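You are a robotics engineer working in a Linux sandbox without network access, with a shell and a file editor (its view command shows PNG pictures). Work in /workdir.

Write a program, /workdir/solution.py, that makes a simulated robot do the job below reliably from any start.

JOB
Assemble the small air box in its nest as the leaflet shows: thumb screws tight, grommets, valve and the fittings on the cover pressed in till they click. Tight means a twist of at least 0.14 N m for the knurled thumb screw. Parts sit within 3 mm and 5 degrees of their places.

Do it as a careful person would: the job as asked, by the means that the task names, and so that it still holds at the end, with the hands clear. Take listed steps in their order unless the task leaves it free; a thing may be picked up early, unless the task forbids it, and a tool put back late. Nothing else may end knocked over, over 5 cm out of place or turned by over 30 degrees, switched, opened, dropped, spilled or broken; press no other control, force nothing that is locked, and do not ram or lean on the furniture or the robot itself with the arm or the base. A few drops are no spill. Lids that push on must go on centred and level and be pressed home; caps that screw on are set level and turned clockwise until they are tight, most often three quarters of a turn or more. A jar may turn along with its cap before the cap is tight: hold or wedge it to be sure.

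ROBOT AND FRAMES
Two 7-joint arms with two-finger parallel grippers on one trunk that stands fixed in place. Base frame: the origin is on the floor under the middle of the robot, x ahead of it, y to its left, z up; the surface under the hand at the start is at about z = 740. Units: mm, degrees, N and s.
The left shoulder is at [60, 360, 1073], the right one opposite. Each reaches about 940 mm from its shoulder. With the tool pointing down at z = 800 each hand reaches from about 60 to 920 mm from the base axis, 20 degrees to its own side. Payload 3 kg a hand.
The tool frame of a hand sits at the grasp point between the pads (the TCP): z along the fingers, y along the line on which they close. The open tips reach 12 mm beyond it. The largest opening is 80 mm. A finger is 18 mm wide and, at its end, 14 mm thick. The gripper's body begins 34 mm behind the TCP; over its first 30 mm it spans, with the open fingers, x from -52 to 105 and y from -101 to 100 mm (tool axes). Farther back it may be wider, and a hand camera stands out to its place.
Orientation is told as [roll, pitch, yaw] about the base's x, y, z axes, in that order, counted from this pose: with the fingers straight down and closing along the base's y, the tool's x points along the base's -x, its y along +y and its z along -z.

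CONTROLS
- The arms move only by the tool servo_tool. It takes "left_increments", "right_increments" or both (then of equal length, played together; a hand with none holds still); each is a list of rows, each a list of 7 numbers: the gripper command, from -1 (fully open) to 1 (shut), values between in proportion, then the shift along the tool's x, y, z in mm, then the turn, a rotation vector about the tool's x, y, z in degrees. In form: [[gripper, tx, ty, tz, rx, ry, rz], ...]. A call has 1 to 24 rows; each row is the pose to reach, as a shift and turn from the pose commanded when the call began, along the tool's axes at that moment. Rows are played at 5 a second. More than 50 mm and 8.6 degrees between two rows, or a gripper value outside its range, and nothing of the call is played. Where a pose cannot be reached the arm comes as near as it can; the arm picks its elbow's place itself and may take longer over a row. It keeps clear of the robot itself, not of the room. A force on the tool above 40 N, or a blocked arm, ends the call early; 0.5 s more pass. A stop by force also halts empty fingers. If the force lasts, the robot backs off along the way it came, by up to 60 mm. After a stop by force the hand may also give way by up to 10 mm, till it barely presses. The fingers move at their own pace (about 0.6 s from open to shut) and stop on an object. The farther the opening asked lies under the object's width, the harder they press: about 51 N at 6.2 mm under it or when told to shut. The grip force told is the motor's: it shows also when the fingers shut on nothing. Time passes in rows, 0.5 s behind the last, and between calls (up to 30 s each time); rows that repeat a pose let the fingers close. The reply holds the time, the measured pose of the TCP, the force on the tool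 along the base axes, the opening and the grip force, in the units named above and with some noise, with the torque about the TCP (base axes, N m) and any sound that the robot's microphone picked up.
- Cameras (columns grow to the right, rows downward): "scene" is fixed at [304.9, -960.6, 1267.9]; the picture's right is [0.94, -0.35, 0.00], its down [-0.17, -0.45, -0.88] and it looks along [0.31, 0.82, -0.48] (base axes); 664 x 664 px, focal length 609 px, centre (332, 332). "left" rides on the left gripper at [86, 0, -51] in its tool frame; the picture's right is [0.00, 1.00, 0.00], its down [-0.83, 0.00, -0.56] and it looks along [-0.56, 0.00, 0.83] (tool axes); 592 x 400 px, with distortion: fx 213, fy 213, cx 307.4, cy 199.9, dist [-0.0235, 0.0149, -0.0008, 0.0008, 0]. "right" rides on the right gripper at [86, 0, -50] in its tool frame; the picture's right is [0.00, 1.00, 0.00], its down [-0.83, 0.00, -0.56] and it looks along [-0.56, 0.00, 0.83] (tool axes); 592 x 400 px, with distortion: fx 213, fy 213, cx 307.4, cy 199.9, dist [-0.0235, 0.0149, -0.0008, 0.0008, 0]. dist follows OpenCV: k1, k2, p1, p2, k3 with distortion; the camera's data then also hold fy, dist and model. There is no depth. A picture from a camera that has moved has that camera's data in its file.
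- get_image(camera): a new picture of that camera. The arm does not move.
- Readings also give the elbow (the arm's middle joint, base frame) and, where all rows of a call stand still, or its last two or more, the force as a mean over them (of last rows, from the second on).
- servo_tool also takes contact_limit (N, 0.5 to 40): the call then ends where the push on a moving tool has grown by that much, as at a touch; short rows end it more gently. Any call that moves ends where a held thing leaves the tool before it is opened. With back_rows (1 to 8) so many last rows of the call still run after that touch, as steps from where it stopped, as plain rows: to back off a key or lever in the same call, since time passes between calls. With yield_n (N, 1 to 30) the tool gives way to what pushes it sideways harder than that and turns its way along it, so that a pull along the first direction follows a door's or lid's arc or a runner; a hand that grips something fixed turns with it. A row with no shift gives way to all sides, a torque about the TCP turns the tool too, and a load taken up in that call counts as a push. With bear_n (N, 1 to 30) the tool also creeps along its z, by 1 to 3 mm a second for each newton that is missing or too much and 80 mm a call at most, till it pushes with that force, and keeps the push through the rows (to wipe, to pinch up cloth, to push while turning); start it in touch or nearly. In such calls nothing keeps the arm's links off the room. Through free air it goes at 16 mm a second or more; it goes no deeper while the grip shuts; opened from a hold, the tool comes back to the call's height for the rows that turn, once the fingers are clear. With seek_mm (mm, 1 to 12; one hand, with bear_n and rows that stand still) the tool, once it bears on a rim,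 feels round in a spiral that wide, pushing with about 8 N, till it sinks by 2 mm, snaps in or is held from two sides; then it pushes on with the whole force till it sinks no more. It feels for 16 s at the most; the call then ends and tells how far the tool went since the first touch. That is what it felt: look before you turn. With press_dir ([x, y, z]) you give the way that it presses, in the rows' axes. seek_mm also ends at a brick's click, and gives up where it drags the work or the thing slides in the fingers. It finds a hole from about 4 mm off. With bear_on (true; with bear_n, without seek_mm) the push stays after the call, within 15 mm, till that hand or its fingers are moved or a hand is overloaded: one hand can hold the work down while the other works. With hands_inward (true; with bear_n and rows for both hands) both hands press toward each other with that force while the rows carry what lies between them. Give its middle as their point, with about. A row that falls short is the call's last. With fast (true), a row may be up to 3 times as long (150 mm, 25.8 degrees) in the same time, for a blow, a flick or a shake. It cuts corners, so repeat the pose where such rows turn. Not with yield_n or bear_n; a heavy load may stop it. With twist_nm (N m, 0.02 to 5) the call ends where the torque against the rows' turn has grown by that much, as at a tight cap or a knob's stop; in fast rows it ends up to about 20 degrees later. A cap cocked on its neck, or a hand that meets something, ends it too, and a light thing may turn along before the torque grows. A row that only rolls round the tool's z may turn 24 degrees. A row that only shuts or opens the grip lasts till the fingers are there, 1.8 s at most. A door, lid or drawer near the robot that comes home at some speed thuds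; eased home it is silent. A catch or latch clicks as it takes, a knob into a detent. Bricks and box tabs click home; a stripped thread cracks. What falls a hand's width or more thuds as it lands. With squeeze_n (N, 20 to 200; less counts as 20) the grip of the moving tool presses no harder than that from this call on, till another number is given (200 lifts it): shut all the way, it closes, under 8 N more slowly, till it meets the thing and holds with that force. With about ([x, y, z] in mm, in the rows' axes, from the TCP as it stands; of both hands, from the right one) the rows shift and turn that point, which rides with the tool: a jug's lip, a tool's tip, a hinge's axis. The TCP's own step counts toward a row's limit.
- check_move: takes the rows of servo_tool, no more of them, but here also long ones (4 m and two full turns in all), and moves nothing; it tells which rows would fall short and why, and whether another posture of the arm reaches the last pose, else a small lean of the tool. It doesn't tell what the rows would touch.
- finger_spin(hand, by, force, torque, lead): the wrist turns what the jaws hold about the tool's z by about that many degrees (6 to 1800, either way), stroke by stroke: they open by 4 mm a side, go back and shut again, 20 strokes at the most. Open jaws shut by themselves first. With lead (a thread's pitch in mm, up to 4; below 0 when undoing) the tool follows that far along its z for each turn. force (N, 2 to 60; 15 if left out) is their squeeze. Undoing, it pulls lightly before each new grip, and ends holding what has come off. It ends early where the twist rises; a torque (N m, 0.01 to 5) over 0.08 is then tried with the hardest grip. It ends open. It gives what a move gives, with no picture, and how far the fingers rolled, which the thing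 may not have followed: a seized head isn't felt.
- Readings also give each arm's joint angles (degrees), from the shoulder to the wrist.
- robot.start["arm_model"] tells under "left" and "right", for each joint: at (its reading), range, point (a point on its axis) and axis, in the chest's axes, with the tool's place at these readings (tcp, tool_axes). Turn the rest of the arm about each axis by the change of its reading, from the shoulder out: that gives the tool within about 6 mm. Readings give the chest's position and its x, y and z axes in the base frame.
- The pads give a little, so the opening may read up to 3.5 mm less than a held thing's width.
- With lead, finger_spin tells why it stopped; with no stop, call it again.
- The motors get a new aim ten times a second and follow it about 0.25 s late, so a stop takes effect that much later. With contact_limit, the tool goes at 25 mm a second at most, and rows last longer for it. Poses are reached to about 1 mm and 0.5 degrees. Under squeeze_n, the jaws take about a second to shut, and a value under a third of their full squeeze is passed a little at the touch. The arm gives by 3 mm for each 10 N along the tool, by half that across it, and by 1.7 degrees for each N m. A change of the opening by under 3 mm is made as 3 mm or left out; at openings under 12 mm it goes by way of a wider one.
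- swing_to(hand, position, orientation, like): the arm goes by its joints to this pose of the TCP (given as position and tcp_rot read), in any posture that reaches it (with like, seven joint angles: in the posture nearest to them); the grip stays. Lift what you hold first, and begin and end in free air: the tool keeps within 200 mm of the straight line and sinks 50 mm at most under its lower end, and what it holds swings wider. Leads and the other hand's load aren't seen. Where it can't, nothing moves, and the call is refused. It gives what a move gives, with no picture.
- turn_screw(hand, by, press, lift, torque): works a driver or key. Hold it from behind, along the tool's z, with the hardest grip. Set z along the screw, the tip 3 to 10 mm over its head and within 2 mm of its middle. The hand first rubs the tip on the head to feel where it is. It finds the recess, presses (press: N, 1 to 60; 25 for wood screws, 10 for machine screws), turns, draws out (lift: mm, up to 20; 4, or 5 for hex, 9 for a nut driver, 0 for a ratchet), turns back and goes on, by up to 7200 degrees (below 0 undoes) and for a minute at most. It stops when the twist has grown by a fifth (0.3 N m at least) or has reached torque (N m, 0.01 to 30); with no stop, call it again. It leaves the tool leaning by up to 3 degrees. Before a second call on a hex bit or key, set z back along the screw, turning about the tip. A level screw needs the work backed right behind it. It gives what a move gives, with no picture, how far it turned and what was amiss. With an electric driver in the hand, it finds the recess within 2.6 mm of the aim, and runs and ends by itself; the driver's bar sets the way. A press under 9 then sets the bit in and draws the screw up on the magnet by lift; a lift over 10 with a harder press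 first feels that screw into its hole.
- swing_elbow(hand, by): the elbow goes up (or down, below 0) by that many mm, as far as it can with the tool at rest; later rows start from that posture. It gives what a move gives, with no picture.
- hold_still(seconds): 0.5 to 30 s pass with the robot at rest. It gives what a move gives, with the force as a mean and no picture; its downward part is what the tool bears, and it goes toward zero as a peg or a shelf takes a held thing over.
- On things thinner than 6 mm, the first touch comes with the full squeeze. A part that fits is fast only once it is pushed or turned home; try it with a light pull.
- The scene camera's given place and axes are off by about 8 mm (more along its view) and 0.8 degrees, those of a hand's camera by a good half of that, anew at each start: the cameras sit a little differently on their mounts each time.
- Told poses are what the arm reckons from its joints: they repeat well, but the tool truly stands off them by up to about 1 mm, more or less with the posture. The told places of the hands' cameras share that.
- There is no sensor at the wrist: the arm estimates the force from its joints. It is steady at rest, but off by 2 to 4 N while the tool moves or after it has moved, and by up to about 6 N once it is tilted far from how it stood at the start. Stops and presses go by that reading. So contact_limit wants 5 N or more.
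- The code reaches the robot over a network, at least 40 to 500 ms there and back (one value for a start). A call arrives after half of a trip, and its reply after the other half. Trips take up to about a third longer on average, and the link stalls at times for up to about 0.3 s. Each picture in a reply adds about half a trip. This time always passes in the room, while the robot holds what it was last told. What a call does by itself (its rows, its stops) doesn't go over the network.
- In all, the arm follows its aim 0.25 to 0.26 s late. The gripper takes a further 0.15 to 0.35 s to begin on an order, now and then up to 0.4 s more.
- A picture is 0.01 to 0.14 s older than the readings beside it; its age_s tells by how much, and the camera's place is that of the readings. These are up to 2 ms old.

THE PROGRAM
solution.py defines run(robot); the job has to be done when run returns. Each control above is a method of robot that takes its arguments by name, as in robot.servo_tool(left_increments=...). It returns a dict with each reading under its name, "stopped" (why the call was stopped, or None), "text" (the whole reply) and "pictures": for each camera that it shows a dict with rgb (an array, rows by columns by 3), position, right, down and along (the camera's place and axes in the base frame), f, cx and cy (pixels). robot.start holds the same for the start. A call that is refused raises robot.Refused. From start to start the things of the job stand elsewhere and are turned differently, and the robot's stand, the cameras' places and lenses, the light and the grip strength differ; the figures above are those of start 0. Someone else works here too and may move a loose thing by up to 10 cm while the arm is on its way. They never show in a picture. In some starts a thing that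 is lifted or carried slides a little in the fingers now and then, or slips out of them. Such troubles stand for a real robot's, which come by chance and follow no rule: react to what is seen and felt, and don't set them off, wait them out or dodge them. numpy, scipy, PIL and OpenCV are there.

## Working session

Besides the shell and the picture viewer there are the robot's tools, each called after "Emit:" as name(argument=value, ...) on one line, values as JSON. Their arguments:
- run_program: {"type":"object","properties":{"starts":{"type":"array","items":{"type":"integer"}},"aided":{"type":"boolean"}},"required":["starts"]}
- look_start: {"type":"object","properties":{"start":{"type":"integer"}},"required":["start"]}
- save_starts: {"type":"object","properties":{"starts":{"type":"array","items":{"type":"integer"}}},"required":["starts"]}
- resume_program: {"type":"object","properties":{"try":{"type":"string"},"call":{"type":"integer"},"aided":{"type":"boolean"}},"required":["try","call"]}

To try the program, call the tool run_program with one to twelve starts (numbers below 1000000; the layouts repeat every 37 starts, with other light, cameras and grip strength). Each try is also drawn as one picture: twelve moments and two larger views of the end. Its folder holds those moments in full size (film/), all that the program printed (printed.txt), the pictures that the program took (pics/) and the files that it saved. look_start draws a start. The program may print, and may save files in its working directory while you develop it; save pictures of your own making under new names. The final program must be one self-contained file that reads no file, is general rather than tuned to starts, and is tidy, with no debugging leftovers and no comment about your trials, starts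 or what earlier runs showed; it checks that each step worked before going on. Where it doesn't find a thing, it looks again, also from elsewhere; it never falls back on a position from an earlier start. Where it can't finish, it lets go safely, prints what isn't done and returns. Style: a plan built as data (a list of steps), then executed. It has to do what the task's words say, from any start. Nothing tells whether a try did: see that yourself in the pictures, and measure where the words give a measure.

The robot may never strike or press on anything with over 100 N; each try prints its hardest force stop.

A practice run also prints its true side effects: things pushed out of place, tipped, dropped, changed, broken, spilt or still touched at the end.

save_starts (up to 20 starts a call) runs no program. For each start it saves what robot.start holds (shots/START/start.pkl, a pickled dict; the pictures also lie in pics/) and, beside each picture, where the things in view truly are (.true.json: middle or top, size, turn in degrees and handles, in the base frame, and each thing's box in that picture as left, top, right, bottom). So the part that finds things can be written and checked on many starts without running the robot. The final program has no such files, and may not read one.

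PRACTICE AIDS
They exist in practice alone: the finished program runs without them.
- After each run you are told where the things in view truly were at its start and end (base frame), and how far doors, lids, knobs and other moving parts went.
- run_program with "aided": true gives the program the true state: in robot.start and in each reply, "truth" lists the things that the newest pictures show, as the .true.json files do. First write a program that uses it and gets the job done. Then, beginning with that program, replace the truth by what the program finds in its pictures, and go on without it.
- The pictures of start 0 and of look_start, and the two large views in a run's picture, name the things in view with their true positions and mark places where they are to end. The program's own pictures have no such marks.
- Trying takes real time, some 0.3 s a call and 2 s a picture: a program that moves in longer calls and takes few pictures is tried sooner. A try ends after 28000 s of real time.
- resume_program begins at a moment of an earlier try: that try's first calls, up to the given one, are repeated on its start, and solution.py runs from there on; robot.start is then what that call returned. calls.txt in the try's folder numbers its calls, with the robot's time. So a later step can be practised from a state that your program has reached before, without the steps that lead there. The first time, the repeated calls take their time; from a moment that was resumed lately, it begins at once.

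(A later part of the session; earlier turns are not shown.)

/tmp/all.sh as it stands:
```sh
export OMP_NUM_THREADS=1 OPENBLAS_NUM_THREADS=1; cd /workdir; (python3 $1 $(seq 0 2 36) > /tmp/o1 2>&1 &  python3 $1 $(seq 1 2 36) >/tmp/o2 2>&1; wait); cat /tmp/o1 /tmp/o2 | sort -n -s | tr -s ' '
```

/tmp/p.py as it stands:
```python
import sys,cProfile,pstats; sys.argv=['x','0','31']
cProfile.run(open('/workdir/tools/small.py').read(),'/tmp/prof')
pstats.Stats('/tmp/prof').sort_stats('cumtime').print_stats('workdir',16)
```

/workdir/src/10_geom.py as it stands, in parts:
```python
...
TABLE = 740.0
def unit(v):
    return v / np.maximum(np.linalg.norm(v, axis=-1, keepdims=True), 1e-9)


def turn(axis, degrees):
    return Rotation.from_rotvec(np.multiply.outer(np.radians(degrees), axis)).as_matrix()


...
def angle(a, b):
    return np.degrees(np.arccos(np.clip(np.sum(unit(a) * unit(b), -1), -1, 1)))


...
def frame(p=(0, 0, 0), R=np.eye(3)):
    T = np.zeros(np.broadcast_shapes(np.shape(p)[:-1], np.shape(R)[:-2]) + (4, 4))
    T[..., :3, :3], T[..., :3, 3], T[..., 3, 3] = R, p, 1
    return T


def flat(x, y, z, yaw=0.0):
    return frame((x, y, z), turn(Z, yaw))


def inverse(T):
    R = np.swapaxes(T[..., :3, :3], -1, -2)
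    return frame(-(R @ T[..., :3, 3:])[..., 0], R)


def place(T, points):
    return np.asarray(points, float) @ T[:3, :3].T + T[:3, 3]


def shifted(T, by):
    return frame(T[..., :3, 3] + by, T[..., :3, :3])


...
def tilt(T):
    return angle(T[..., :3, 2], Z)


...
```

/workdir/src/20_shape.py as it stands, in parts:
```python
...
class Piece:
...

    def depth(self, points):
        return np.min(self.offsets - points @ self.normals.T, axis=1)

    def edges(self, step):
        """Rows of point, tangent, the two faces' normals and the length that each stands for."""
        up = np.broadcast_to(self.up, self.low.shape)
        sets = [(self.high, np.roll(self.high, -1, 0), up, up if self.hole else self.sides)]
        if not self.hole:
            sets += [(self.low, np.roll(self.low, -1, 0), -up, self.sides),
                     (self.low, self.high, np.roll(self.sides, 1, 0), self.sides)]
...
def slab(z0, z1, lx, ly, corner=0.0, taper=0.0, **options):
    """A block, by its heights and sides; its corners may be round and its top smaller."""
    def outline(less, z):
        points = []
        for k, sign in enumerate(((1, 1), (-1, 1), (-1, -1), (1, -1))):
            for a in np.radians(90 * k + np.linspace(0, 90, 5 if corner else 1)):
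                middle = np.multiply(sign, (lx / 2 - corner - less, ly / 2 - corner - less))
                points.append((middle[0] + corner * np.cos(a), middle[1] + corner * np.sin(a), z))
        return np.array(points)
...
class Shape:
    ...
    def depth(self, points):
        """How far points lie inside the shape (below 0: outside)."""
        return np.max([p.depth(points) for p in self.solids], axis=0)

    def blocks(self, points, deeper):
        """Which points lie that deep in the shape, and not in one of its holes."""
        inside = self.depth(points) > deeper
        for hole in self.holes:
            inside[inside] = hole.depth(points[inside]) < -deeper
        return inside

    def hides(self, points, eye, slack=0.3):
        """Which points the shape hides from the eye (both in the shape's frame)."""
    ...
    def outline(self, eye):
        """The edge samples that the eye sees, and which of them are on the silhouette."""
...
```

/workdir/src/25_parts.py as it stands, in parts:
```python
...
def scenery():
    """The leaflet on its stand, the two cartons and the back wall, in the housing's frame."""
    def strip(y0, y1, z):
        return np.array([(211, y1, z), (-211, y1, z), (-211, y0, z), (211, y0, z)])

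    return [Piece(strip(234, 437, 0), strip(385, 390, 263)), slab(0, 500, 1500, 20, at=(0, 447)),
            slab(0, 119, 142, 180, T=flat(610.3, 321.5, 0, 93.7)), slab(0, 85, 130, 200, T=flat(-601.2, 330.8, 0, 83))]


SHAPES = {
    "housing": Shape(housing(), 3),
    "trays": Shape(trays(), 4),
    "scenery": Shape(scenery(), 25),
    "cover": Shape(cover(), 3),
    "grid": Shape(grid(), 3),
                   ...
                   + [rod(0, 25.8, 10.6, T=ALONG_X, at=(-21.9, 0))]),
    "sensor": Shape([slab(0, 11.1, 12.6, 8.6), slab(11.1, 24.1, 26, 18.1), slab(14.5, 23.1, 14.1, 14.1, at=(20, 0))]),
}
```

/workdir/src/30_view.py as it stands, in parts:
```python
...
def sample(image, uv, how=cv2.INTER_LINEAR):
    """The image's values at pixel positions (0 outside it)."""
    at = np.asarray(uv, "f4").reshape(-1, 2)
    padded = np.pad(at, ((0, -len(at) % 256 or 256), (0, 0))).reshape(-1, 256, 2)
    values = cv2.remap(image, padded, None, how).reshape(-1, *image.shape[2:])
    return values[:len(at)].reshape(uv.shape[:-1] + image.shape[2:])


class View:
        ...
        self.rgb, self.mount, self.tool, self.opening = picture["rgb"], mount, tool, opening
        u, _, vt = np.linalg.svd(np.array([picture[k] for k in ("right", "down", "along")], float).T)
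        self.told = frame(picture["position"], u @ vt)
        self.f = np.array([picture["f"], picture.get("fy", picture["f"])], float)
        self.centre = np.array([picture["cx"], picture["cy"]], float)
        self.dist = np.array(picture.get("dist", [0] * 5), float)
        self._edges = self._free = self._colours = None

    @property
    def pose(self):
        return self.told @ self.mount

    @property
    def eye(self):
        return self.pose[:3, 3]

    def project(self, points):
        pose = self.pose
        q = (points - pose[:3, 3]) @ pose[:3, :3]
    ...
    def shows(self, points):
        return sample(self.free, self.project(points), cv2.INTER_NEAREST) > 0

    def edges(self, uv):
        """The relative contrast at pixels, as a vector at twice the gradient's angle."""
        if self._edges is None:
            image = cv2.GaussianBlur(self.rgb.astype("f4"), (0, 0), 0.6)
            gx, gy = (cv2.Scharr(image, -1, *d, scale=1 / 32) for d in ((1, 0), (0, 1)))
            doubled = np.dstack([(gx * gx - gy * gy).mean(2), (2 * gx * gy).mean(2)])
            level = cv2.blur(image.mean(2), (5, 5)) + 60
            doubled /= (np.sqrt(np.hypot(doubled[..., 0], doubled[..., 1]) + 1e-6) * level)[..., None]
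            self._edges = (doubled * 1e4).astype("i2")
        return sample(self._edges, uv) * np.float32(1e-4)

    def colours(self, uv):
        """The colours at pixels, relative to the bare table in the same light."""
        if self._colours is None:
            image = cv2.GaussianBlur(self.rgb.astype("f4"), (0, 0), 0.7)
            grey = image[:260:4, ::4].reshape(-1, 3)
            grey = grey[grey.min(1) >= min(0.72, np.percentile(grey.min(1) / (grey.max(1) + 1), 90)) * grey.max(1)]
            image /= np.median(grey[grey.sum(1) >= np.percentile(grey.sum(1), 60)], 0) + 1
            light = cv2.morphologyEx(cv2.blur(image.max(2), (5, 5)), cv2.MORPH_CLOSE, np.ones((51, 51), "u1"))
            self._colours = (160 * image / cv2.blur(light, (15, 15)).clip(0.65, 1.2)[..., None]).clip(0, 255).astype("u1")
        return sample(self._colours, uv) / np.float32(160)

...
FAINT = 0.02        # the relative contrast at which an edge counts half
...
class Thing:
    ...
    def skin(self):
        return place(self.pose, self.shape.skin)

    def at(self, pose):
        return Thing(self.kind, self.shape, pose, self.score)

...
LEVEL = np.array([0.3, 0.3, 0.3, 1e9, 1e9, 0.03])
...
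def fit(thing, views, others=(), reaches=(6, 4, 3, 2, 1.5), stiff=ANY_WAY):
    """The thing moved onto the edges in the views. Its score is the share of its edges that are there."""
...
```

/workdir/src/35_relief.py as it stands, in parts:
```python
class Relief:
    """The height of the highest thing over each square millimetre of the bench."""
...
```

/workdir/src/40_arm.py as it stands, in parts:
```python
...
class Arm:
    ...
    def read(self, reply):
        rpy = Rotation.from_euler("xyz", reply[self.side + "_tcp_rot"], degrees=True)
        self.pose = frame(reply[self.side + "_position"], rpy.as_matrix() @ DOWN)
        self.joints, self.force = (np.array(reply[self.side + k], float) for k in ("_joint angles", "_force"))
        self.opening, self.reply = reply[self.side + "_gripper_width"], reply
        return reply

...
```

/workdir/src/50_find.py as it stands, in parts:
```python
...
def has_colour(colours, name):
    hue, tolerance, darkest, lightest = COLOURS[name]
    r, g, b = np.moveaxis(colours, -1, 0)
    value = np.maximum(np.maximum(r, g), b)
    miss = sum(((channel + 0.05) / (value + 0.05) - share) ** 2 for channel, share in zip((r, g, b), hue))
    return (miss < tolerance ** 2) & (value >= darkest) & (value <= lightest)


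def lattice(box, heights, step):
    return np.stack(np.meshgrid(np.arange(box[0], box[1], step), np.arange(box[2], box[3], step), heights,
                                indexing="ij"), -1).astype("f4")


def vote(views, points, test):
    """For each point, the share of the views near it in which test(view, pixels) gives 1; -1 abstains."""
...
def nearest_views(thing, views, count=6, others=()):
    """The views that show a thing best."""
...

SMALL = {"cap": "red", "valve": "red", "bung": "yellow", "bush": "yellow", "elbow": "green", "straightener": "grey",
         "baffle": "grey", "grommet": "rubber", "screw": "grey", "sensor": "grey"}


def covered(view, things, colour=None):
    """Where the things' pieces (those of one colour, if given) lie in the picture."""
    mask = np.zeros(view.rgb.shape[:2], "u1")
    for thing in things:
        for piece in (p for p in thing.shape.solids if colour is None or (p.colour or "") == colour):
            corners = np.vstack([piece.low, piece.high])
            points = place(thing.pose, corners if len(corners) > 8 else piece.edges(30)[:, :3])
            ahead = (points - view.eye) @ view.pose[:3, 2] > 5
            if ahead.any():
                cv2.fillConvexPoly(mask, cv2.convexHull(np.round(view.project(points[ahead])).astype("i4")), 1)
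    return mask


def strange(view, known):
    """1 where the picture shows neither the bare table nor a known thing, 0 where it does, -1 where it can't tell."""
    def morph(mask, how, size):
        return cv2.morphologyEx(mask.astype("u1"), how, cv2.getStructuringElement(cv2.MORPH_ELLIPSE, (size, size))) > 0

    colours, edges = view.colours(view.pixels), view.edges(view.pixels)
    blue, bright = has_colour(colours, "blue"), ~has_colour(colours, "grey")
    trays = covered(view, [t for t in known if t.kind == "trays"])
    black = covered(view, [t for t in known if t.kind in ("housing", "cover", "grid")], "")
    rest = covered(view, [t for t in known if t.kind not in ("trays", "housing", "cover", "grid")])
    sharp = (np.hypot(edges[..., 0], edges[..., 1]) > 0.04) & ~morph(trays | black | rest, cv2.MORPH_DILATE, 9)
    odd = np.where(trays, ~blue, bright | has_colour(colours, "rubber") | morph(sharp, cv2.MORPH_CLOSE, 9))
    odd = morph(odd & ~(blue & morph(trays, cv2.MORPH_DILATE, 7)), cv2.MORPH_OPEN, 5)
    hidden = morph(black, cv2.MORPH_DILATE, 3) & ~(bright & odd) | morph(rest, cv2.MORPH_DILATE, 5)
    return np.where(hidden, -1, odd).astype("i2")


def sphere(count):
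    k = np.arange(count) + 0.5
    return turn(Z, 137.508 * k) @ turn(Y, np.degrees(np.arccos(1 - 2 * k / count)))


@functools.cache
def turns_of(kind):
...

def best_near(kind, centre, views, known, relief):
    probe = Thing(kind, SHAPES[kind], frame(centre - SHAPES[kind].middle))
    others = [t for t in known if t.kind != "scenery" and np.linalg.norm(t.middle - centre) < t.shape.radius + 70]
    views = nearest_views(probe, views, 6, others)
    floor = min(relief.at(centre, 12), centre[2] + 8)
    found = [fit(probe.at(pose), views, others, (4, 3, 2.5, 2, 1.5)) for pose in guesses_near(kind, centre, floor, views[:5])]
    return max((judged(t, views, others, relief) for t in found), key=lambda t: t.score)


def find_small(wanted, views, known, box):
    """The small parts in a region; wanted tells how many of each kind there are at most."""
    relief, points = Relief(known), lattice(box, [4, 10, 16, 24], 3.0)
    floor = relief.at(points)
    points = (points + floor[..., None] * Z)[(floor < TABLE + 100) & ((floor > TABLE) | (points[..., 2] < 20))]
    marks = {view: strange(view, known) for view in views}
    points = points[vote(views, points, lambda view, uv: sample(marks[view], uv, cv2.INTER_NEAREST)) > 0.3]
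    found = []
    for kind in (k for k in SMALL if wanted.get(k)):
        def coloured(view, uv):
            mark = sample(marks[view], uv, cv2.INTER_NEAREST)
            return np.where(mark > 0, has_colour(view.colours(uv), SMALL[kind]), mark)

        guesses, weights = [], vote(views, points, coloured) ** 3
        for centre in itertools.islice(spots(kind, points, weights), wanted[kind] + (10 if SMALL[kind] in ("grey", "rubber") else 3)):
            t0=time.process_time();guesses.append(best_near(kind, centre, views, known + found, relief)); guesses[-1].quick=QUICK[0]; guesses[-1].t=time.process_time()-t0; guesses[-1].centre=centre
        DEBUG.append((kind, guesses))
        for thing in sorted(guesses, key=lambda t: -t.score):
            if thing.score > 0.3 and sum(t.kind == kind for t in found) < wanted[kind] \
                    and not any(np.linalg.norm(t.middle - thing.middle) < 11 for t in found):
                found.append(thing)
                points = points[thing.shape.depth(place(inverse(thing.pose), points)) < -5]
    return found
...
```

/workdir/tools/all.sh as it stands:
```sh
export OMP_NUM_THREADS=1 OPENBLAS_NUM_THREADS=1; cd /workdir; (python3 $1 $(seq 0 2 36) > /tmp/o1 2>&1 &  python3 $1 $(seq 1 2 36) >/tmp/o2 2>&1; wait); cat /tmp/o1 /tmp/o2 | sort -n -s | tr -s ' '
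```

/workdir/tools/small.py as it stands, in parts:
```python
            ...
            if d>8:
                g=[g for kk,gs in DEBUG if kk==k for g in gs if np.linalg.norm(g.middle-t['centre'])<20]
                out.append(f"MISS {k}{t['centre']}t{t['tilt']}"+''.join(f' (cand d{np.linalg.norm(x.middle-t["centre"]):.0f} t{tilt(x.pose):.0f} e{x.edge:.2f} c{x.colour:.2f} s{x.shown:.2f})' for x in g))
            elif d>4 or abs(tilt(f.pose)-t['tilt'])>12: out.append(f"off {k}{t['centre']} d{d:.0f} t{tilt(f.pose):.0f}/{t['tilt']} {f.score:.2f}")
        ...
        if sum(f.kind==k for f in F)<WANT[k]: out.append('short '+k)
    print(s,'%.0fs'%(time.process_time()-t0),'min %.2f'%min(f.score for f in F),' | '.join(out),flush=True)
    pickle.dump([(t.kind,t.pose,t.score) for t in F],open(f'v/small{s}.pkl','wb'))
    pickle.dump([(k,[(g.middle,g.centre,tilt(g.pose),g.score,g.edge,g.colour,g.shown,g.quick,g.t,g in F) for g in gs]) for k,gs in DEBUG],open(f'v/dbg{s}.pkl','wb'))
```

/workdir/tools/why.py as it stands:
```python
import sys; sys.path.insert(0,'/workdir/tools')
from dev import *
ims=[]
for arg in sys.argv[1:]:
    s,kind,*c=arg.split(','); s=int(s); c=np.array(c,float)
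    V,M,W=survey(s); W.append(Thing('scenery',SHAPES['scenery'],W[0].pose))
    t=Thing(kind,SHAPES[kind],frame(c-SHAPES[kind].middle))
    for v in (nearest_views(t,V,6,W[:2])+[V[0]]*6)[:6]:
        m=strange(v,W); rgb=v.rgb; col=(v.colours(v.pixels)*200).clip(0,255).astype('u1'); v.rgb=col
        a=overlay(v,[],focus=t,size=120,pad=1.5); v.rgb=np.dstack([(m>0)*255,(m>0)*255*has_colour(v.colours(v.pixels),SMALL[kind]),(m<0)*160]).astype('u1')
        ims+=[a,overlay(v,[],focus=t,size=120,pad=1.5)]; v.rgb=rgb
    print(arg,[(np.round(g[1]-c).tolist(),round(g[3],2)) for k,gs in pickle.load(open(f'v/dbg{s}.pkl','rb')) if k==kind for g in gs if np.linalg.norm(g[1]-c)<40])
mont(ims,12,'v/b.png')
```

View /workdir/v/b.png

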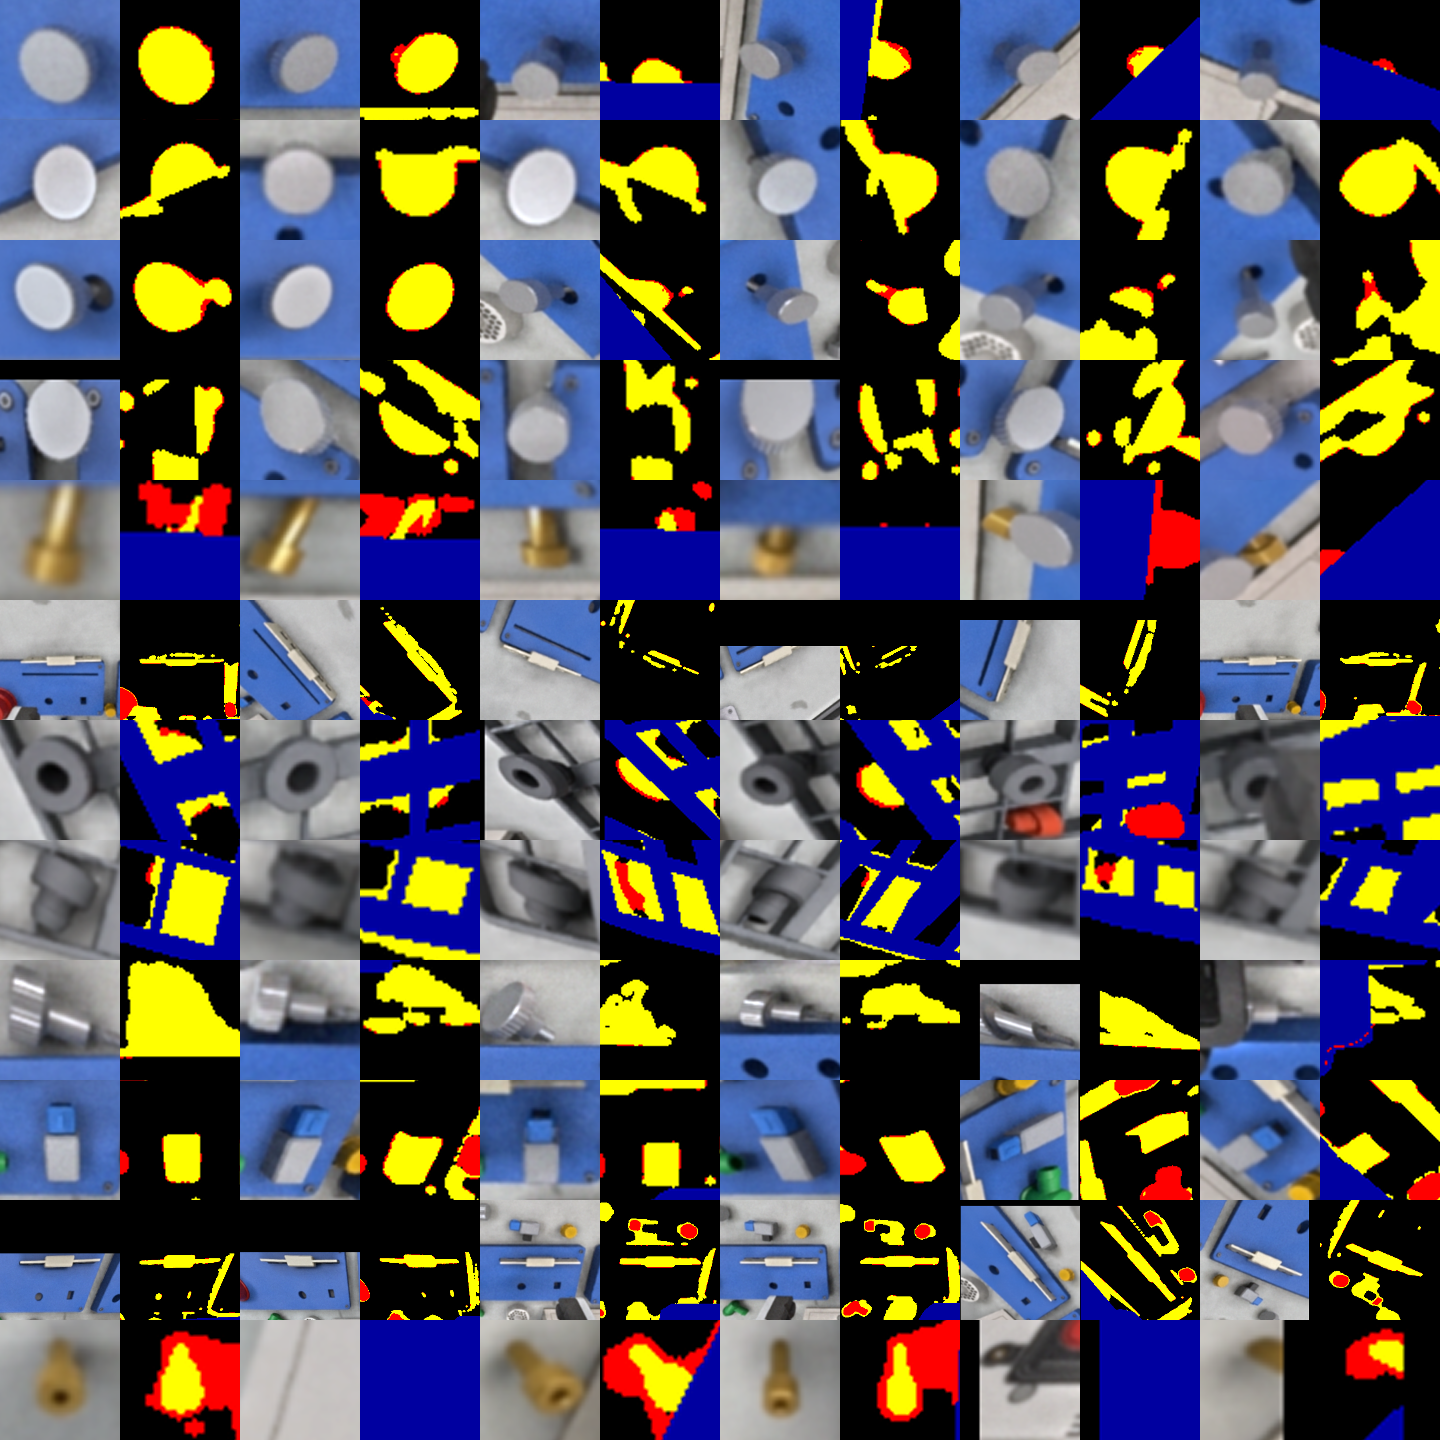

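```bash
cd /workdir && python3 - <<'E'
p='/workdir/src/50_find.py'; s=open(p).read()
a=s.index("SMALL = {")
s=s[:a]+'''SMALL = {"cap": "red", "valve": "red", "bung": "yellow", "bush": "yellow", "elbow": "green", "straightener": "grey",
         "grommet": "rubber", "screw": "grey", "baffle": "grey", "sensor": "grey"}
NOT_ROUND = ("baffle", "elbow", "sensor")


def covered(view, things, colour=None):
    """Where the things' pieces (those of one colour, if given) lie in the picture."""
    mask = np.zeros(view.rgb.shape[:2], "u1")
    for thing in things:
        for piece in (p for p in thing.shape.solids if colour is None or (p.colour or "") == colour):
            points = place(thing.pose, piece.wire)
            ahead = (points - view.eye) @ view.pose[:3, 2] > 5
            if ahead.any():
                cv2.fillConvexPoly(mask, cv2.convexHull(np.round(view.project(points[ahead])).astype("i4")), 1)
    return mask


def strange(view, known):
    """1 where the picture shows neither the bare table nor a known thing, 0 where it does, -1 where it can't tell."""
    def morph(mask, how, size):
        return cv2.morphologyEx(mask.astype("u1"), how, cv2.getStructuringElement(cv2.MORPH_ELLIPSE, (size, size))) > 0

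    colours, edges = view.colours(), view.edges()
    blue, bright = has_colour(colours, "blue"), ~has_colour(colours, "grey")
    trays = covered(view, [t for t in known if t.kind == "trays"])
    plain = covered(view, [t for t in known if t.kind in ("housing", "cover", "grid", "scenery")], "")
    rest = covered(view, [t for t in known if t.kind not in ("trays", "housing", "cover", "grid", "scenery")])
    sharp = (np.hypot(edges[..., 0], edges[..., 1]) > 0.035) & ~morph(trays | plain | rest, cv2.MORPH_DILATE, 9)
    dark = has_colour(colours, "rubber") & morph(sharp, cv2.MORPH_DILATE, 11)
    odd = np.where(trays, ~blue, bright | dark | morph(sharp, cv2.MORPH_CLOSE, 11))
    odd = morph(odd & ~(blue & morph(trays, cv2.MORPH_DILATE, 7)), cv2.MORPH_OPEN, 5)
    hidden = morph(plain, cv2.MORPH_DILATE, 3) & ~(bright & odd) | morph(rest, cv2.MORPH_DILATE, 5)
    return np.where(hidden, -1, odd).astype("i2")


def spots(kind, points, weights):
    """The middles of the places where the weights gather, the fullest first."""
    reach, weights = min(SHAPES[kind].radius, 40), weights.copy()
    cells = ((points[:, :2] - points[:, :2].min(0, initial=1e9)) / 3 + 0.5).astype(int)
    while weights.sum() > 1:
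        mass = np.zeros(cells.max(0) + 1, "f4")
        np.maximum.at(mass, tuple(cells.T), weights)
        mass = cv2.GaussianBlur(mass, (0, 0), reach / 9, borderType=cv2.BORDER_CONSTANT)[tuple(cells.T)]
        if mass.max() < 0.04:
            return
        middle = points[np.argmax(mass)]
        share = weights * (1 - np.sum((points - middle)[:, :2] ** 2, 1) / reach ** 2).clip(1e-9)
        yield share @ points / share.sum()
        weights[np.linalg.norm((points - middle)[:, :2], axis=1) < 0.7 * reach] = 0


def sphere(count):
    k = np.arange(count) + 0.5
    return turn(Z, 137.508 * k) @ turn(Y, np.degrees(np.arccos(1 - 2 * k / count)))


@functools.cache
def turns_of(kind):
    """Ways in which a part may lie, the upright one first, and the weights of its edges as seen from all round."""
    shape, yaws = SHAPES[kind], turn(Z, np.arange(0, 360, 6 if kind == "baffle" else 22.5))
    if kind == "baffle":
        turns = np.concatenate([yaws[:30], yaws @ turn(Y, 80)])
    elif kind in NOT_ROUND:
        turns = np.concatenate([yaws, (sphere(44)[:, None] @ yaws).reshape(-1, 3, 3)])
    else:
        turns = np.concatenate([[np.eye(3), turn(Y, 180)], turn(Z, np.arange(0, 360, 15)) @ turn(Y, 83), sphere(70)])
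    eyes = sphere(200)[:, :, 2]
    weights = np.zeros((len(eyes), len(shape.points)), "f4")
    for row, eye in zip(weights, eyes):
        i, silhouette = shape.outline(shape.middle + 200 * eye)
        row[i] = shape.lengths[i] * np.where(silhouette, 1.0, 0.6)
    return turns, eyes, weights


def guesses_near(kind, centre, floor, views):
    """Poses near a point, between the table and a floor, that put a part's edges on the views' edges; the best first."""
    shape, (turns, eyes, table) = SHAPES[kind], turns_of(kind)
    wide, middle = 2.5 * round(min(0.55 * shape.radius, 22) / 2.5), shape.skin.mean(0)
    offsets = (shape.points - middle) @ np.swapaxes(turns, 1, 2)
    tangents = shape.tangents @ np.swapaxes(turns, 1, 2)
    bottom = floor - 21 if floor > TABLE + 21 else TABLE - 1.5
    shifts = lattice((-wide, wide + 1) * 2, np.arange(bottom + 5, floor + 30, 2.5) - centre[2], 2.5).reshape(-1, 3)
    lowest = centre[2] + shifts[:, 2] + offsets[..., 2].min(1)[:, None]
    possible = (lowest > bottom) & (lowest < floor + 3)
    shifts, possible = shifts[possible.any(0)], possible[:, possible.any(0)]
    hits, total = np.zeros(possible.shape, "f4"), np.full((len(turns), 1), 15.0)
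    for view in views:
        weights = table[np.argmax((view.eye - centre) @ turns @ eyes.T, axis=1)]
        h, i = np.nonzero(weights)
        uv = view.project(centre + offsets[h, i])
        along = view.project(centre + offsets[h, i] + 0.1 * tangents[h, i]) - uv
        slant = np.round(np.arctan2(along[:, 0], -along[:, 1]) * 8 / np.pi).astype(int) % 8
        moves = np.round(view.project(centre + shifts) - view.project(centre)).astype(int)
        low, high = np.floor(uv.min(0)) + moves.min(0), np.ceil(uv.max(0)) + moves.max(0) + 1
        if (high - low).max() > 500:
            continue
        contrast = view.edges(np.dstack(np.meshgrid(*map(np.arange, low, high))))
        size = np.hypot(contrast[..., :1], contrast[..., 1:])
        contrast = cv2.GaussianBlur(contrast * size / (size ** 2 + FAINT ** 2), (0, 0), 0.9)
        strength = contrast @ np.array([(np.cos(a), np.sin(a)) for a in np.arange(8) * np.pi / 4], "f4").T
        strides = 8 * np.array([1, strength.shape[1]])
        cells, cell = np.unique(np.round(uv - low).astype(int) @ strides + slant, return_inverse=True)
        moves, move = np.unique(moves @ strides, return_inverse=True)
        template = sparse.csr_matrix((weights[h, i], (h, cell)), (len(turns), len(cells)))
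        hits += (template @ np.maximum(strength, 0.5 * strength).take(cells[:, None] + moves))[:, move]
        total += weights.sum(1, keepdims=True)
    merits, guesses = possible * hits / total, []
    for h in [0, *np.argsort(-merits.max(1) * total[:, 0] ** 0.2)[:60]]:
        R, s = turns[h], np.argmax(merits[h])
        if all(max(angle(R[:, 2], t.pose[:3, 2]), (kind in NOT_ROUND) * angle(R[:, 0], t.pose[:3, 0])) > 25 for t in guesses):
            guesses.append(Thing(kind, shape, frame(centre + shifts[s] - R @ middle, R), merits[h, s]))
    return sorted(guesses[:6], key=lambda t: -t.score)


def judged(thing, views, others, relief):
    """The thing, its score lowered if little of it shows, if its colour is wrong, or if it couldn't lie so."""
    right = seen = 0
    for view in views:
        points, normals = thing.skin[::3], thing.shape.skin_normals[::3] @ thing.pose[:3, :3].T
        keep = (np.sum(normals * unit(view.eye - points), 1) > 0.3) & view.shows(points)
        for other in others:
            keep[keep] = ~other.hides(points[keep], view.eye)
        colours, own = view.colours(view.project(points[keep])), thing.shape.skin_colours[::3][keep]
        right += np.where(own == "blue", has_colour(colours, "blue"), has_colour(colours, SMALL[thing.kind])).sum()
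        seen += keep.sum()
    sunk = np.any([thing.skin[:, 2] < TABLE - 2.5] + [o.shape.blocks(place(inverse(o.pose), thing.skin), 2) for o in others], 0)
    afloat = np.min(thing.skin[:, 2] - relief.at(thing.skin, 2))
    thing.colour = right / (seen + 1)
    thing.shown = seen / max(len(views), 1) / len(thing.shape.skin[::3])
    thing.edge = thing.score
    thing.score *= min(1, thing.colour / 0.65) * min(1, thing.shown / 0.16) ** 0.5 * np.exp(-8 * sunk.mean() - max(afloat - 3, 0) / 15)
    return thing


def best_near(kind, centres, views, known, relief, count):
    """A part's best pose near each of the so many most promising centres."""
    leads = []
    for centre in centres:
        probe = Thing(kind, SHAPES[kind], frame(centre - SHAPES[kind].middle))
        others = [t for t in known if np.linalg.norm(t.middle - centre) < t.shape.radius + 50]
        near = nearest_views(probe.at(shifted(probe.pose, 8 * Z)), views, 6, others)
        leads.append((guesses_near(kind, centre, min(relief.at(centre, 12), centre[2] + 8), near[:5]), near, others))
    found = []
    for guesses, near, others in sorted(leads, key=lambda lead: -lead[0][0].score)[:count]:
        fitted = [fit(t, near, others, (4, 3, 2.5, 2, 1.5)) for t in guesses if t.score >= 0.7 * guesses[0].score]
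        found.append(max((judged(t, near, others, relief) for t in fitted), key=lambda t: t.score))
        found[-1].quick=guesses[0].score
    return sorted(found, key=lambda t: -t.score)


def find_small(wanted, views, known, box):
    """The small parts in a region; wanted tells how many of each kind there are at most."""
    def mark(view, uv):
        return sample(marks[view], uv, cv2.INTER_NEAREST)

    def coloured(view, uv):
        return np.where(mark(view, uv) > 0, has_colour(view.colours(uv), SMALL[kind]), mark(view, uv))

    relief, points = Relief(known), lattice(box, [7, 13, 19, 25, 44], 3.0)
    floor = relief.at(points)
    points = (points + floor[..., None] * Z)[(floor < TABLE + 100) & ((floor > TABLE) == (points[..., 2] == 25)
                                                                      | (points[..., 2] < 15))]
    marks, found = {view: strange(view, known) for view in views}, []
    points = points[vote(views, points, mark) > 0.3]
    for kind in (k for k in SMALL if wanted.get(k)):
        tries = wanted[kind] + (24 if SMALL[kind] in ("grey", "rubber") and kind != "straightener" else 3)
        t0=time.process_time()
        centres = list(itertools.islice(spots(kind, points, vote(views, points, coloured) ** 3), tries))
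        guesses=best_near(kind, centres, views, known + found, relief, wanted[kind] + tries // 3)
        DEBUG.append((kind, guesses,centres,time.process_time()-t0))
        for thing in guesses:
            if thing.score > 0.3 and sum(t.kind == kind for t in found) < wanted[kind] \\
                    and not any(np.linalg.norm(t.middle - thing.middle) < 11 for t in found):
                found.append(thing)
                points = points[thing.shape.depth(place(inverse(thing.pose), points)) < -7]
    return found
DEBUG=[]
'''
s=s.replace("((floor > TABLE) == (points[..., 2] == 25)\n                                                                      | (points[..., 2] < 15))]","((points[..., 2] < 15) | (points[..., 2] == np.where(floor > TABLE + 15, 25, 44)) | (points[..., 2] == 19) & (floor > TABLE))]")
s=s.replace("lattice(box, [7, 13, 19, 25, 44], 3.0)","lattice(box, [7, 13, 45], 3.0)")
a=s.index("    floor = relief.at(points)\n"); b=s.index("    marks, found =")
s=s[:a]+'''    points[..., 2] += relief.at(points) * (1, 1, 0) + (0, 0, TABLE)     # a screw's head stands this high in the trays
    points = points[(points[..., 2] < TABLE + 130) & (points[..., 2] > relief.at(points))]
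'''+s[b:]
open(p,'w').write(s)
p='/workdir/src/20_shape.py'; s=open(p).read()
s=s.replace('''    def depth(self, points):
        return np.min(self.offsets - points @ self.normals.T, axis=1)
''','''    def depth(self, points):
        return np.min(self.offsets - points @ self.normals.T, axis=1)

    @functools.cached_property
    def wire(self):
        """The corners, and points along the long edges."""
        edges = self.edges(30)
        return np.vstack([self.low, self.high, edges[edges[:, -1] > 20, :3]])
''')
open(p,'w').write(s)
p='/workdir/src/25_parts.py'; s=open(p).read()
s=s.replace("slab(14.5, 23.1, 14.1, 14.1, at=(20, 0))]","slab(14.5, 23.1, 14.1, 14.1, at=(20, 0), colour=\"blue\")]")
open(p,'w').write(s)
p='/workdir/src/30_view.py'; s=open(p).read()
s=s.replace("def edges(self, uv):","def edges(self, uv=None):").replace("def colours(self, uv):","def colours(self, uv=None):")
s=s.replace("return sample(self._edges, uv) * np.float32(1e-4)","return (self._edges if uv is None else sample(self._edges, uv)) * np.float32(1e-4)")
s=s.replace("return sample(self._colours, uv) / np.float32(160)","return (self._colours if uv is None else sample(self._colours, uv)) / np.float32(160)")
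a=s.index("\n    @property\n    def pixels"); b=s.index("\n\nFAINT")
s=s[:a]+s[b:]
open(p,'w').write(s)
p='/workdir/tools/small.py'; s=open(p).read()
s=s.replace("g=[g for kk,gs in DEBUG if kk==k for g in gs","cc=min([np.linalg.norm((c-t['centre'])[:2]) for kk,_,cs,_ in DEBUG if kk==k for c in cs],default=99); g=[g for kk,gs,_,_ in DEBUG if kk==k for g in gs").replace("""t{t['tilt']}"+''""","""t{t['tilt']} spot{cc:.0f}"+''""")
s=s[:s.index("    pickle.dump([(k,[(g.middle")]+"    pickle.dump([(k,[(g.middle,tilt(g.pose),g.score,g.edge,g.colour,g.shown,g.quick,g in F) for g in gs],cs,t) for k,gs,cs,t in DEBUG],open(f'v/dbg{s}.pkl','wb'))\n"
open(p,'w').write(s)
E
sed -i 's/v.colours(v.pixels)/v.colours()/g; /^    print(arg/d' tools/why.py
sed -i "s/\['x','0','31'\]/['x','1','3']/" /tmp/p.py
export OMP_NUM_THREADS=1 OPENBLAS_NUM_THREADS=1; (python3 /tmp/p.py > /tmp/o1 2>&1 & python3 tools/small.py 9 19; wait; cat /tmp/o1|cut -c1-300)
```

```text
9 75s min 0.30 MISS baffle[697.0, -282.0, 753.0]t0 spot4 (cand d11 t61 e0.53 c0.33 s0.30) (cand d16 t74 e0.33 c0.40 s0.24) | MISS bush[739.0, 165.0, 752.0]t0 spot311 | MISS bush[787.0, 51.0, 746.0]t79 spot407 | MISS bush[702.0, -170.0, 755.0]t0 spot429 | short bush
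19 67s min 0.37 MISS baffle[697.0, -282.0, 753.0]t0 spot4 (cand d17 t6 e0.28 c0.79 s0.27) (cand d3 t20 e0.49 c0.92 s0.21) | MISS bush[605.0, 126.0, 752.0]t0 spot398 | MISS bush[809.0, -282.0, 752.0]t0 spot300 | MISS bush[634.0, -293.0, 752.0]t0 spot343 | short bush | short baffle
1 73s min 0.45 MISS bush[755.0, 110.0, 752.0]t0 spot357 | MISS bush[436.0, 110.0, 752.0]t0 spot548 | MISS bush[777.0, -339.0, 752.0]t0 spot247 | short bush
3 75s min 0.52 MISS bush[714.0, -87.0, 752.0]t0 spot379 | MISS bush[730.0, -50.0, 755.0]t6 spot407 | MISS bush[723.0, 1.0, 755.0]t0 spot457 | short bush
Mon Dec 28 13:15:04 2026    /tmp/prof

         26947041 function calls (26929535 primitive calls) in 152.754 seconds

   Ordered by: cumulative time
   List reduced from 2489 to 114 due to restriction <'workdir'>
   List reduced from 114 to 16 due to restriction <16>

   ncalls  tottime  percall  cumtime  percall filename:lineno(function)
        2    0.031    0.016  151.510   75.755 /workdir/src/50_find.py:255(find_small)
       20    0.079    0.004  143.886    7.194 /workdir/src/50_find.py:239(best_near)
      262   30.444    0.116  119.843    0.457 /workdir/src/50_find.py:179(guesses_near)
      504    0.122    0.000   16.410    0.033 /workdir/src/30_view.py:190(fit)
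   185909    0.319    0.000   10.365    0.000 /workdir/src/50_find.py:214(<genexpr>)
   339993    1.642    0.000   10.018    0.000 /workdir/src/10_geom.py:32(angle)
    39248    0.787    0.000    8.594    0.000 /workdir/src/30_view.py:119(hides)
    86928    6.211    0.000    7.958    0.000 /workdir/src/30_view.py:42(project)
    16669    0.024    0.000    7.504    0.000 /workdir/src/30_view.py:203(<genexpr>)
    14159    1.238    0.000    7.480    0.001 /workdir/src/30_view.py:153(match_edges)
     7469    0.215    0.000    7.201    0.001 /workdir/src/30_view.py:129(seen_edges)
   739090    2.087    0.000    6.117    0.000 /workdir/src/10_geom.py:20(unit)
       80    0.154    0.002    4.446    0.056 /workdir/src/50_find.py:122(strange)
    14159    0.537    0.000    4.303    0.000 /workdir/src/30_view.py:139(edge_pixels)
    48717    2.140    0.000    3.898    0.000 /workdir/src/20_shape.py:132(hides)
      620    0.002    0.000    3.880    0.006 /workdir/src/50_find.py:250(<genexpr>)
```

```bash
cd /workdir && python3 - <<'E'
p='/workdir/src/50_find.py'; s=open(p).read()
s=s.replace('''    rest = covered(view, [t for t in known if t.kind not in ("trays", "housing", "cover", "grid", "scenery")])
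''','''    rest = covered(view, [t for t in known if t.kind not in ("trays", "housing", "cover", "grid", "scenery")]) \\
        | covered(view, known, "card")
''')
s=s.replace("wide, middle = 2.5 * round(min(0.55 * shape.radius, 22) / 2.5), shape.skin.mean(0)","wide, middle = 3 * round(min(0.45 * shape.radius, 18) / 3), shape.skin.mean(0)")
s=s.replace("bottom = floor - 21 if floor > TABLE + 21 else TABLE - 1.5","bottom = floor - 21 if floor > TABLE + 21 else TABLE - 2")
s=s.replace("np.arange(bottom + 5, floor + 30, 2.5) - centre[2], 2.5)","np.arange(bottom + 5, floor + 30, 3) - centre[2], 3)")
a=s.index("    merits, guesses = possible"); b=s.index("def judged")
s=s[:a]+'''    merits, guesses = possible * hits / total, []
    worth = merits.max(1) * total[:, 0] ** 0.2
    while len(guesses) < 5 and worth.max() > 0:
        h = np.argmax(worth * (turns[:, 2, 2] > 0.999) if not guesses else worth)
        guesses.append(Thing(kind, shape, frame(centre + shifts[np.argmax(merits[h])] - turns[h] @ middle, turns[h]), merits[h].max()))
        worth[(angle(turns[:, :, 2], turns[h, :, 2]) < 25) & ((kind not in NOT_ROUND) | (angle(turns[:, :, 0], turns[h, :, 0]) < 25))] = 0
    return [t for t in guesses if t.score > max(0.7 * merits.max(), 0.1)]


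def guesses_in_holes(kind, centre, others):
    """The part standing in a hole near a point, as deep as it goes."""
    shape = SHAPES[kind]
    for other, hole in ((t, h) for t in others if t.kind == "trays" for h in t.shape.holes):
        at = hole.high.mean(0)
        if np.linalg.norm((place(other.pose, at) - centre)[:2]) < 0.5 * shape.radius + 5:
            for yaw in (0, 90, 180, 270) if kind in NOT_ROUND else (0,):
                poses = (flat(*at[:2], z, yaw) for z in np.arange(2, at[2] - 4))
                for pose in itertools.islice((T for T in poses if not other.shape.blocks(place(T, shape.skin), 0.5).any()), 1):
                    yield Thing(kind, shape, other.pose @ pose)


'''+s[b:]
a=s.index("def best_near"); b=s.index("def find_small")
s=s[:a]+'''def best_near(kind, centre, views, known, relief):
    """A part's best pose near a point."""
    probe = Thing(kind, SHAPES[kind], frame(centre - SHAPES[kind].middle + 6 * Z))
    others = [t for t in known if np.linalg.norm(t.middle - centre) < t.shape.radius + 50]
    views = nearest_views(probe, views, 6, others)
    guesses = guesses_near(kind, centre, min(relief.at(centre, 12), centre[2] + 8), views[:4])
    return max((judged(fit(t, views, others, (4, 3, 2, 1.5)), views, others, relief)
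                for t in (*guesses, *guesses_in_holes(kind, centre, others))), key=lambda t: t.score, default=probe)


'''+s[b:]
a=s.index("        tries = wanted[kind]")
s=s[:a]+'''        tries = wanted[kind] + (20 if SMALL[kind] in ("grey", "rubber") else 5)
        t0=time.process_time(); centres=[]; guesses=[]; best=[]
        for centre in itertools.islice(spots(kind, points, vote(views, points, coloured) ** 3), tries):
            centres.append(centre)
            guesses.append(best_near(kind, centre, views, known + found, relief))
            best = []
            for thing in sorted(guesses, key=lambda t: -t.score):
                if thing.score > 0.3 and all(np.linalg.norm(t.middle - thing.middle) > 11 for t in found + best):
                    best.append(thing)
            if sum(t.score > SURE.get(kind, 0.5) for t in best) >= wanted[kind]:
                break
        DEBUG.append((kind, guesses,centres,time.process_time()-t0))
        for thing in best[:wanted[kind]]:
            found.append(thing)
            points = points[thing.shape.depth(place(inverse(thing.pose), points)) < -7]
    return found
DEBUG=[]
SURE={"grommet":.62,"screw":.42,"sensor":.45}
'''
open(p,'w').write(s)
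p='/workdir/src/25_parts.py'; s=open(p).read()
s=s.replace("slab(0, 119, 142, 180, T=flat(610.3, 321.5, 0, 93.7)), slab(0, 85, 130, 200, T=flat(-601.2, 330.8, 0, 83))]","slab(0, 119, 142, 180, T=flat(610.3, 321.5, 0, 93.7), colour=\"card\"),\n            slab(0, 85, 130, 200, T=flat(-601.2, 330.8, 0, 83), colour=\"card\")]")
open(p,'w').write(s)
p='/workdir/tools/small.py'; s=open(p).read()
s=s.replace("g.edge,g.colour,g.shown,g.quick,g in F) for g in gs]","g.edge,g.colour,g.shown,g in F) for g in gs if g.score]").replace("""t['centre'])<20]""","""t['centre'])<20 and g.score]""").replace("'min %.2f'%min(f.score for f in F)","'min %.2f'%min(f.score for f in F),[(k[:4],len(cs),round(t)) for k,_,cs,t in DEBUG if t>2]")
open(p,'w').write(s)
E
export OMP_NUM_THREADS=1 OPENBLAS_NUM_THREADS=1; (python3 /tmp/p.py > /tmp/o1 2>&1 & python3 tools/small.py 9 19; wait; cat /tmp/o1|cut -c1-300)
```

```text
9 23s min 0.34 [('grom', 23, 3), ('baff', 21, 11)] MISS baffle[697.0, -282.0, 753.0]t0 spot4 (cand d11 t62 e0.52 c0.34 s0.30)
19 34s min 0.38 [('grom', 23, 3), ('scre', 24, 5), ('baff', 21, 9), ('sens', 21, 12)] MISS baffle[697.0, -282.0, 753.0]t0 spot4 (cand d17 t81 e0.45 c0.29 s0.36)
1 13s min 0.45 [('sens', 4, 2)] MISS bush[777.0, -339.0, 752.0]t0 spot172 | short bush
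3 12s min 0.52 [('grom', 23, 4)] 
Mon Dec 28 13:16:05 2026    /tmp/prof

         8711231 function calls (8692886 primitive calls) in 26.635 seconds

   Ordered by: cumulative time
   List reduced from 2488 to 115 due to restriction <'workdir'>
   List reduced from 115 to 16 due to restriction <16>

   ncalls  tottime  percall  cumtime  percall filename:lineno(function)
        2    0.027    0.013   25.400   12.700 /workdir/src/50_find.py:263(find_small)
       72    0.007    0.000   18.453    0.256 /workdir/src/50_find.py:253(best_near)
      380    0.003    0.000   11.110    0.029 /workdir/src/50_find.py:259(<genexpr>)
      308    0.062    0.000    8.760    0.028 /workdir/src/30_view.py:190(fit)
       72    1.924    0.027    6.269    0.087 /workdir/src/50_find.py:180(guesses_near)
       80    0.142    0.002    4.491    0.056 /workdir/src/50_find.py:122(strange)
    20522    0.397    0.000    4.427    0.000 /workdir/src/30_view.py:119(hides)
     4479    0.129    0.000    4.279    0.001 /workdir/src/30_view.py:129(seen_edges)
     8274    0.012    0.000    3.648    0.000 /workdir/src/30_view.py:203(<genexpr>)
     7042    0.606    0.000    3.636    0.001 /workdir/src/30_view.py:153(match_edges)
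    45634    2.271    0.000    3.089    0.000 /workdir/src/30_view.py:42(project)
      308    0.102    0.000    2.347    0.008 /workdir/src/50_find.py:233(judged)
     7404    0.392    0.000    2.280    0.000 /workdir/src/30_view.py:75(edges)
     7042    0.256    0.000    2.102    0.000 /workdir/src/30_view.py:139(edge_pixels)
    27001    1.145    0.000    2.072    0.000 /workdir/src/20_shape.py:132(hides)
       22    0.517    0.024    2.021    0.092 /workdir/src/50_find.py:31(vote)
```

```bash
cd /workdir && python3 - <<'E'
p='/workdir/src/50_find.py'; s=open(p).read()
s=s.replace('''    return max((judged(fit(t, views, others, (4, 3, 2, 1.5)), views, others, relief)
                for t in (*guesses, *guesses_in_holes(kind, centre, others))), key=lambda t: t.score, default=probe)
''','''    found = [fit(t, views, others, (4, 3, 2, 1.5)) for t in guesses] \\
        + [fit(t, views, others, (2, 1.5), LEVEL) for t in guesses_in_holes(kind, centre, others)]
    return max((judged(t, views, others, relief) for t in found), key=lambda t: t.score, default=probe)
''')
open(p,'w').write(s)
E
time timeout 570 tools/all.sh tools/small.py | cut -c1-400
```

```text
0 12s min 0.30 [('scre', 24, 5)] MISS screw[537.0, 214.0, 748.0]t75 spot11 (cand d3 t81 e0.29 c1.00 s0.30) (cand d12 t59 e0.25 c1.00 s0.29)
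1 11s min 0.45 [('sens', 4, 2)] MISS bush[777.0, -339.0, 752.0]t0 spot172 | short bush
2 20s min 0.38 [('scre', 24, 5), ('baff', 21, 8)] MISS baffle[904.0, -227.0, 751.0]t0 spot20 (cand d1 t1 e0.55 c1.00 s0.25) | MISS screw[612.0, -164.0, 748.0]t75 spot11 (cand d3 t73 e0.43 c1.00 s0.30) (cand d15 t114 e0.20 c1.00 s0.36)
3 10s min 0.52 [('grom', 23, 3)] 
4 23s min 0.41 [('grom', 23, 3), ('sens', 21, 13)] 
5 10s min 0.45 [('elbo', 6, 2)] 
6 23s min 0.34 [('cap', 6, 2), ('grom', 23, 3), ('scre', 24, 6), ('sens', 8, 5)] MISS bush[692.0, -100.0, 755.0]t5 spot80 | off screw[856.0, 304.0, 751.0] d5 t84/90 0.34 | short bush
7 15s min 0.34 [('grom', 23, 3), ('scre', 24, 5)] off grommet[645.0, -4.0, 753.0] d1 t164/151 0.52 | off valve[703.0, -204.0, 748.0] d3 t163/90 0.39
8 27s min 0.34 [('cap', 6, 2), ('scre', 24, 6), ('sens', 21, 12)] 
9 12s min 0.34 [('grom', 23, 3)] 
10 10s min 0.31 [('grom', 23, 3)] off bush[780.0, -158.0, 752.0] d5 t27/0 0.31
11 10s min 0.52 [('grom', 23, 3)] 
12 12s min 0.33 [('scre', 24, 5)] 
13 20s min 0.43 [('sens', 21, 12)] 
14 10s min 0.47 [('grom', 23, 3)] 
15 10s min 0.34 [('grom', 23, 3)] MISS grommet[760.0, 322.0, 758.0]t0 spot43
16 8s min 0.44 [('scre', 10, 2)] 
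17 12s min 0.31 [('scre', 24, 6)] off screw[657.0, 269.0, 748.0] d6 t77/75 0.31
18 32s min 0.41 [('grom', 23, 3), ('baff', 21, 9), ('sens', 21, 13)] 
19 25s min 0.39 [('grom', 23, 3), ('scre', 24, 5), ('sens', 21, 11)] 
20 21s min 0.41 [('grom', 23, 3), ('scre', 24, 5), ('sens', 10, 6)] 
21 22s min 0.41 [('grom', 23, 3), ('sens', 21, 12)] 
22 23s min 0.33 [('scre', 24, 5), ('sens', 21, 12)] 
23 15s min 0.32 [('grom', 23, 4), ('scre', 24, 6)] MISS grommet[778.0, 485.0, 758.0]t1 spot63
24 8s min 0.51 [] 
25 12s min 0.47 [('scre', 24, 6)] 
26 14s min 0.30 [('grom', 23, 3), ('scre', 24, 5)] MISS screw[706.0, -99.0, 765.0]t4 spot47
27 27s min 0.30 [('grom', 23, 3), ('scre', 24, 5), ('sens', 21, 13)] off bush[620.0, -118.0, 752.0] d4 t16/0 0.57 | MISS grommet[720.0, 396.0, 758.0]t0 spot73 | MISS screw[763.0, -108.0, 748.0]t75 spot13 (cand d5 t81 e0.34 c0.90 s0.31)
28 12s min 0.37 [('grom', 23, 3)] off grommet[673.0, 199.0, 749.0] d3 t50/64 0.37
29 8s min 0.50 [] 
30 9s min 0.55 [] 
31 28s min 0.31 [('elbo', 6, 2), ('grom', 23, 3), ('scre', 24, 5), ('sens', 21, 13)] MISS screw[711.0, -125.0, 751.0]t90 spot9
32 14s min 0.33 [('elbo', 6, 3), ('scre', 24, 5)] MISS bush[486.0, 130.0, 752.0]t0 spot115 | short bush
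33 13s min 0.38 [('grom', 23, 3), ('scre', 24, 5)] 
34 16s min 0.40 [('cap', 6, 2), ('grom', 23, 3), ('scre', 24, 5)] off screw[785.0, -53.0, 754.0] d4 t61/71 0.40 | MISS valve[760.0, 259.0, 749.0]t0 spot547 | short cap | short valve
35 8s min 0.52 [] MISS bush[722.0, -17.0, 755.0]t4 spot39 | short bush
36 12s min 0.34 [('cap', 6, 3), ('scre', 15, 3)] 
real	5m14.275s
user	9m3.023s
sys	0m33.376s
```

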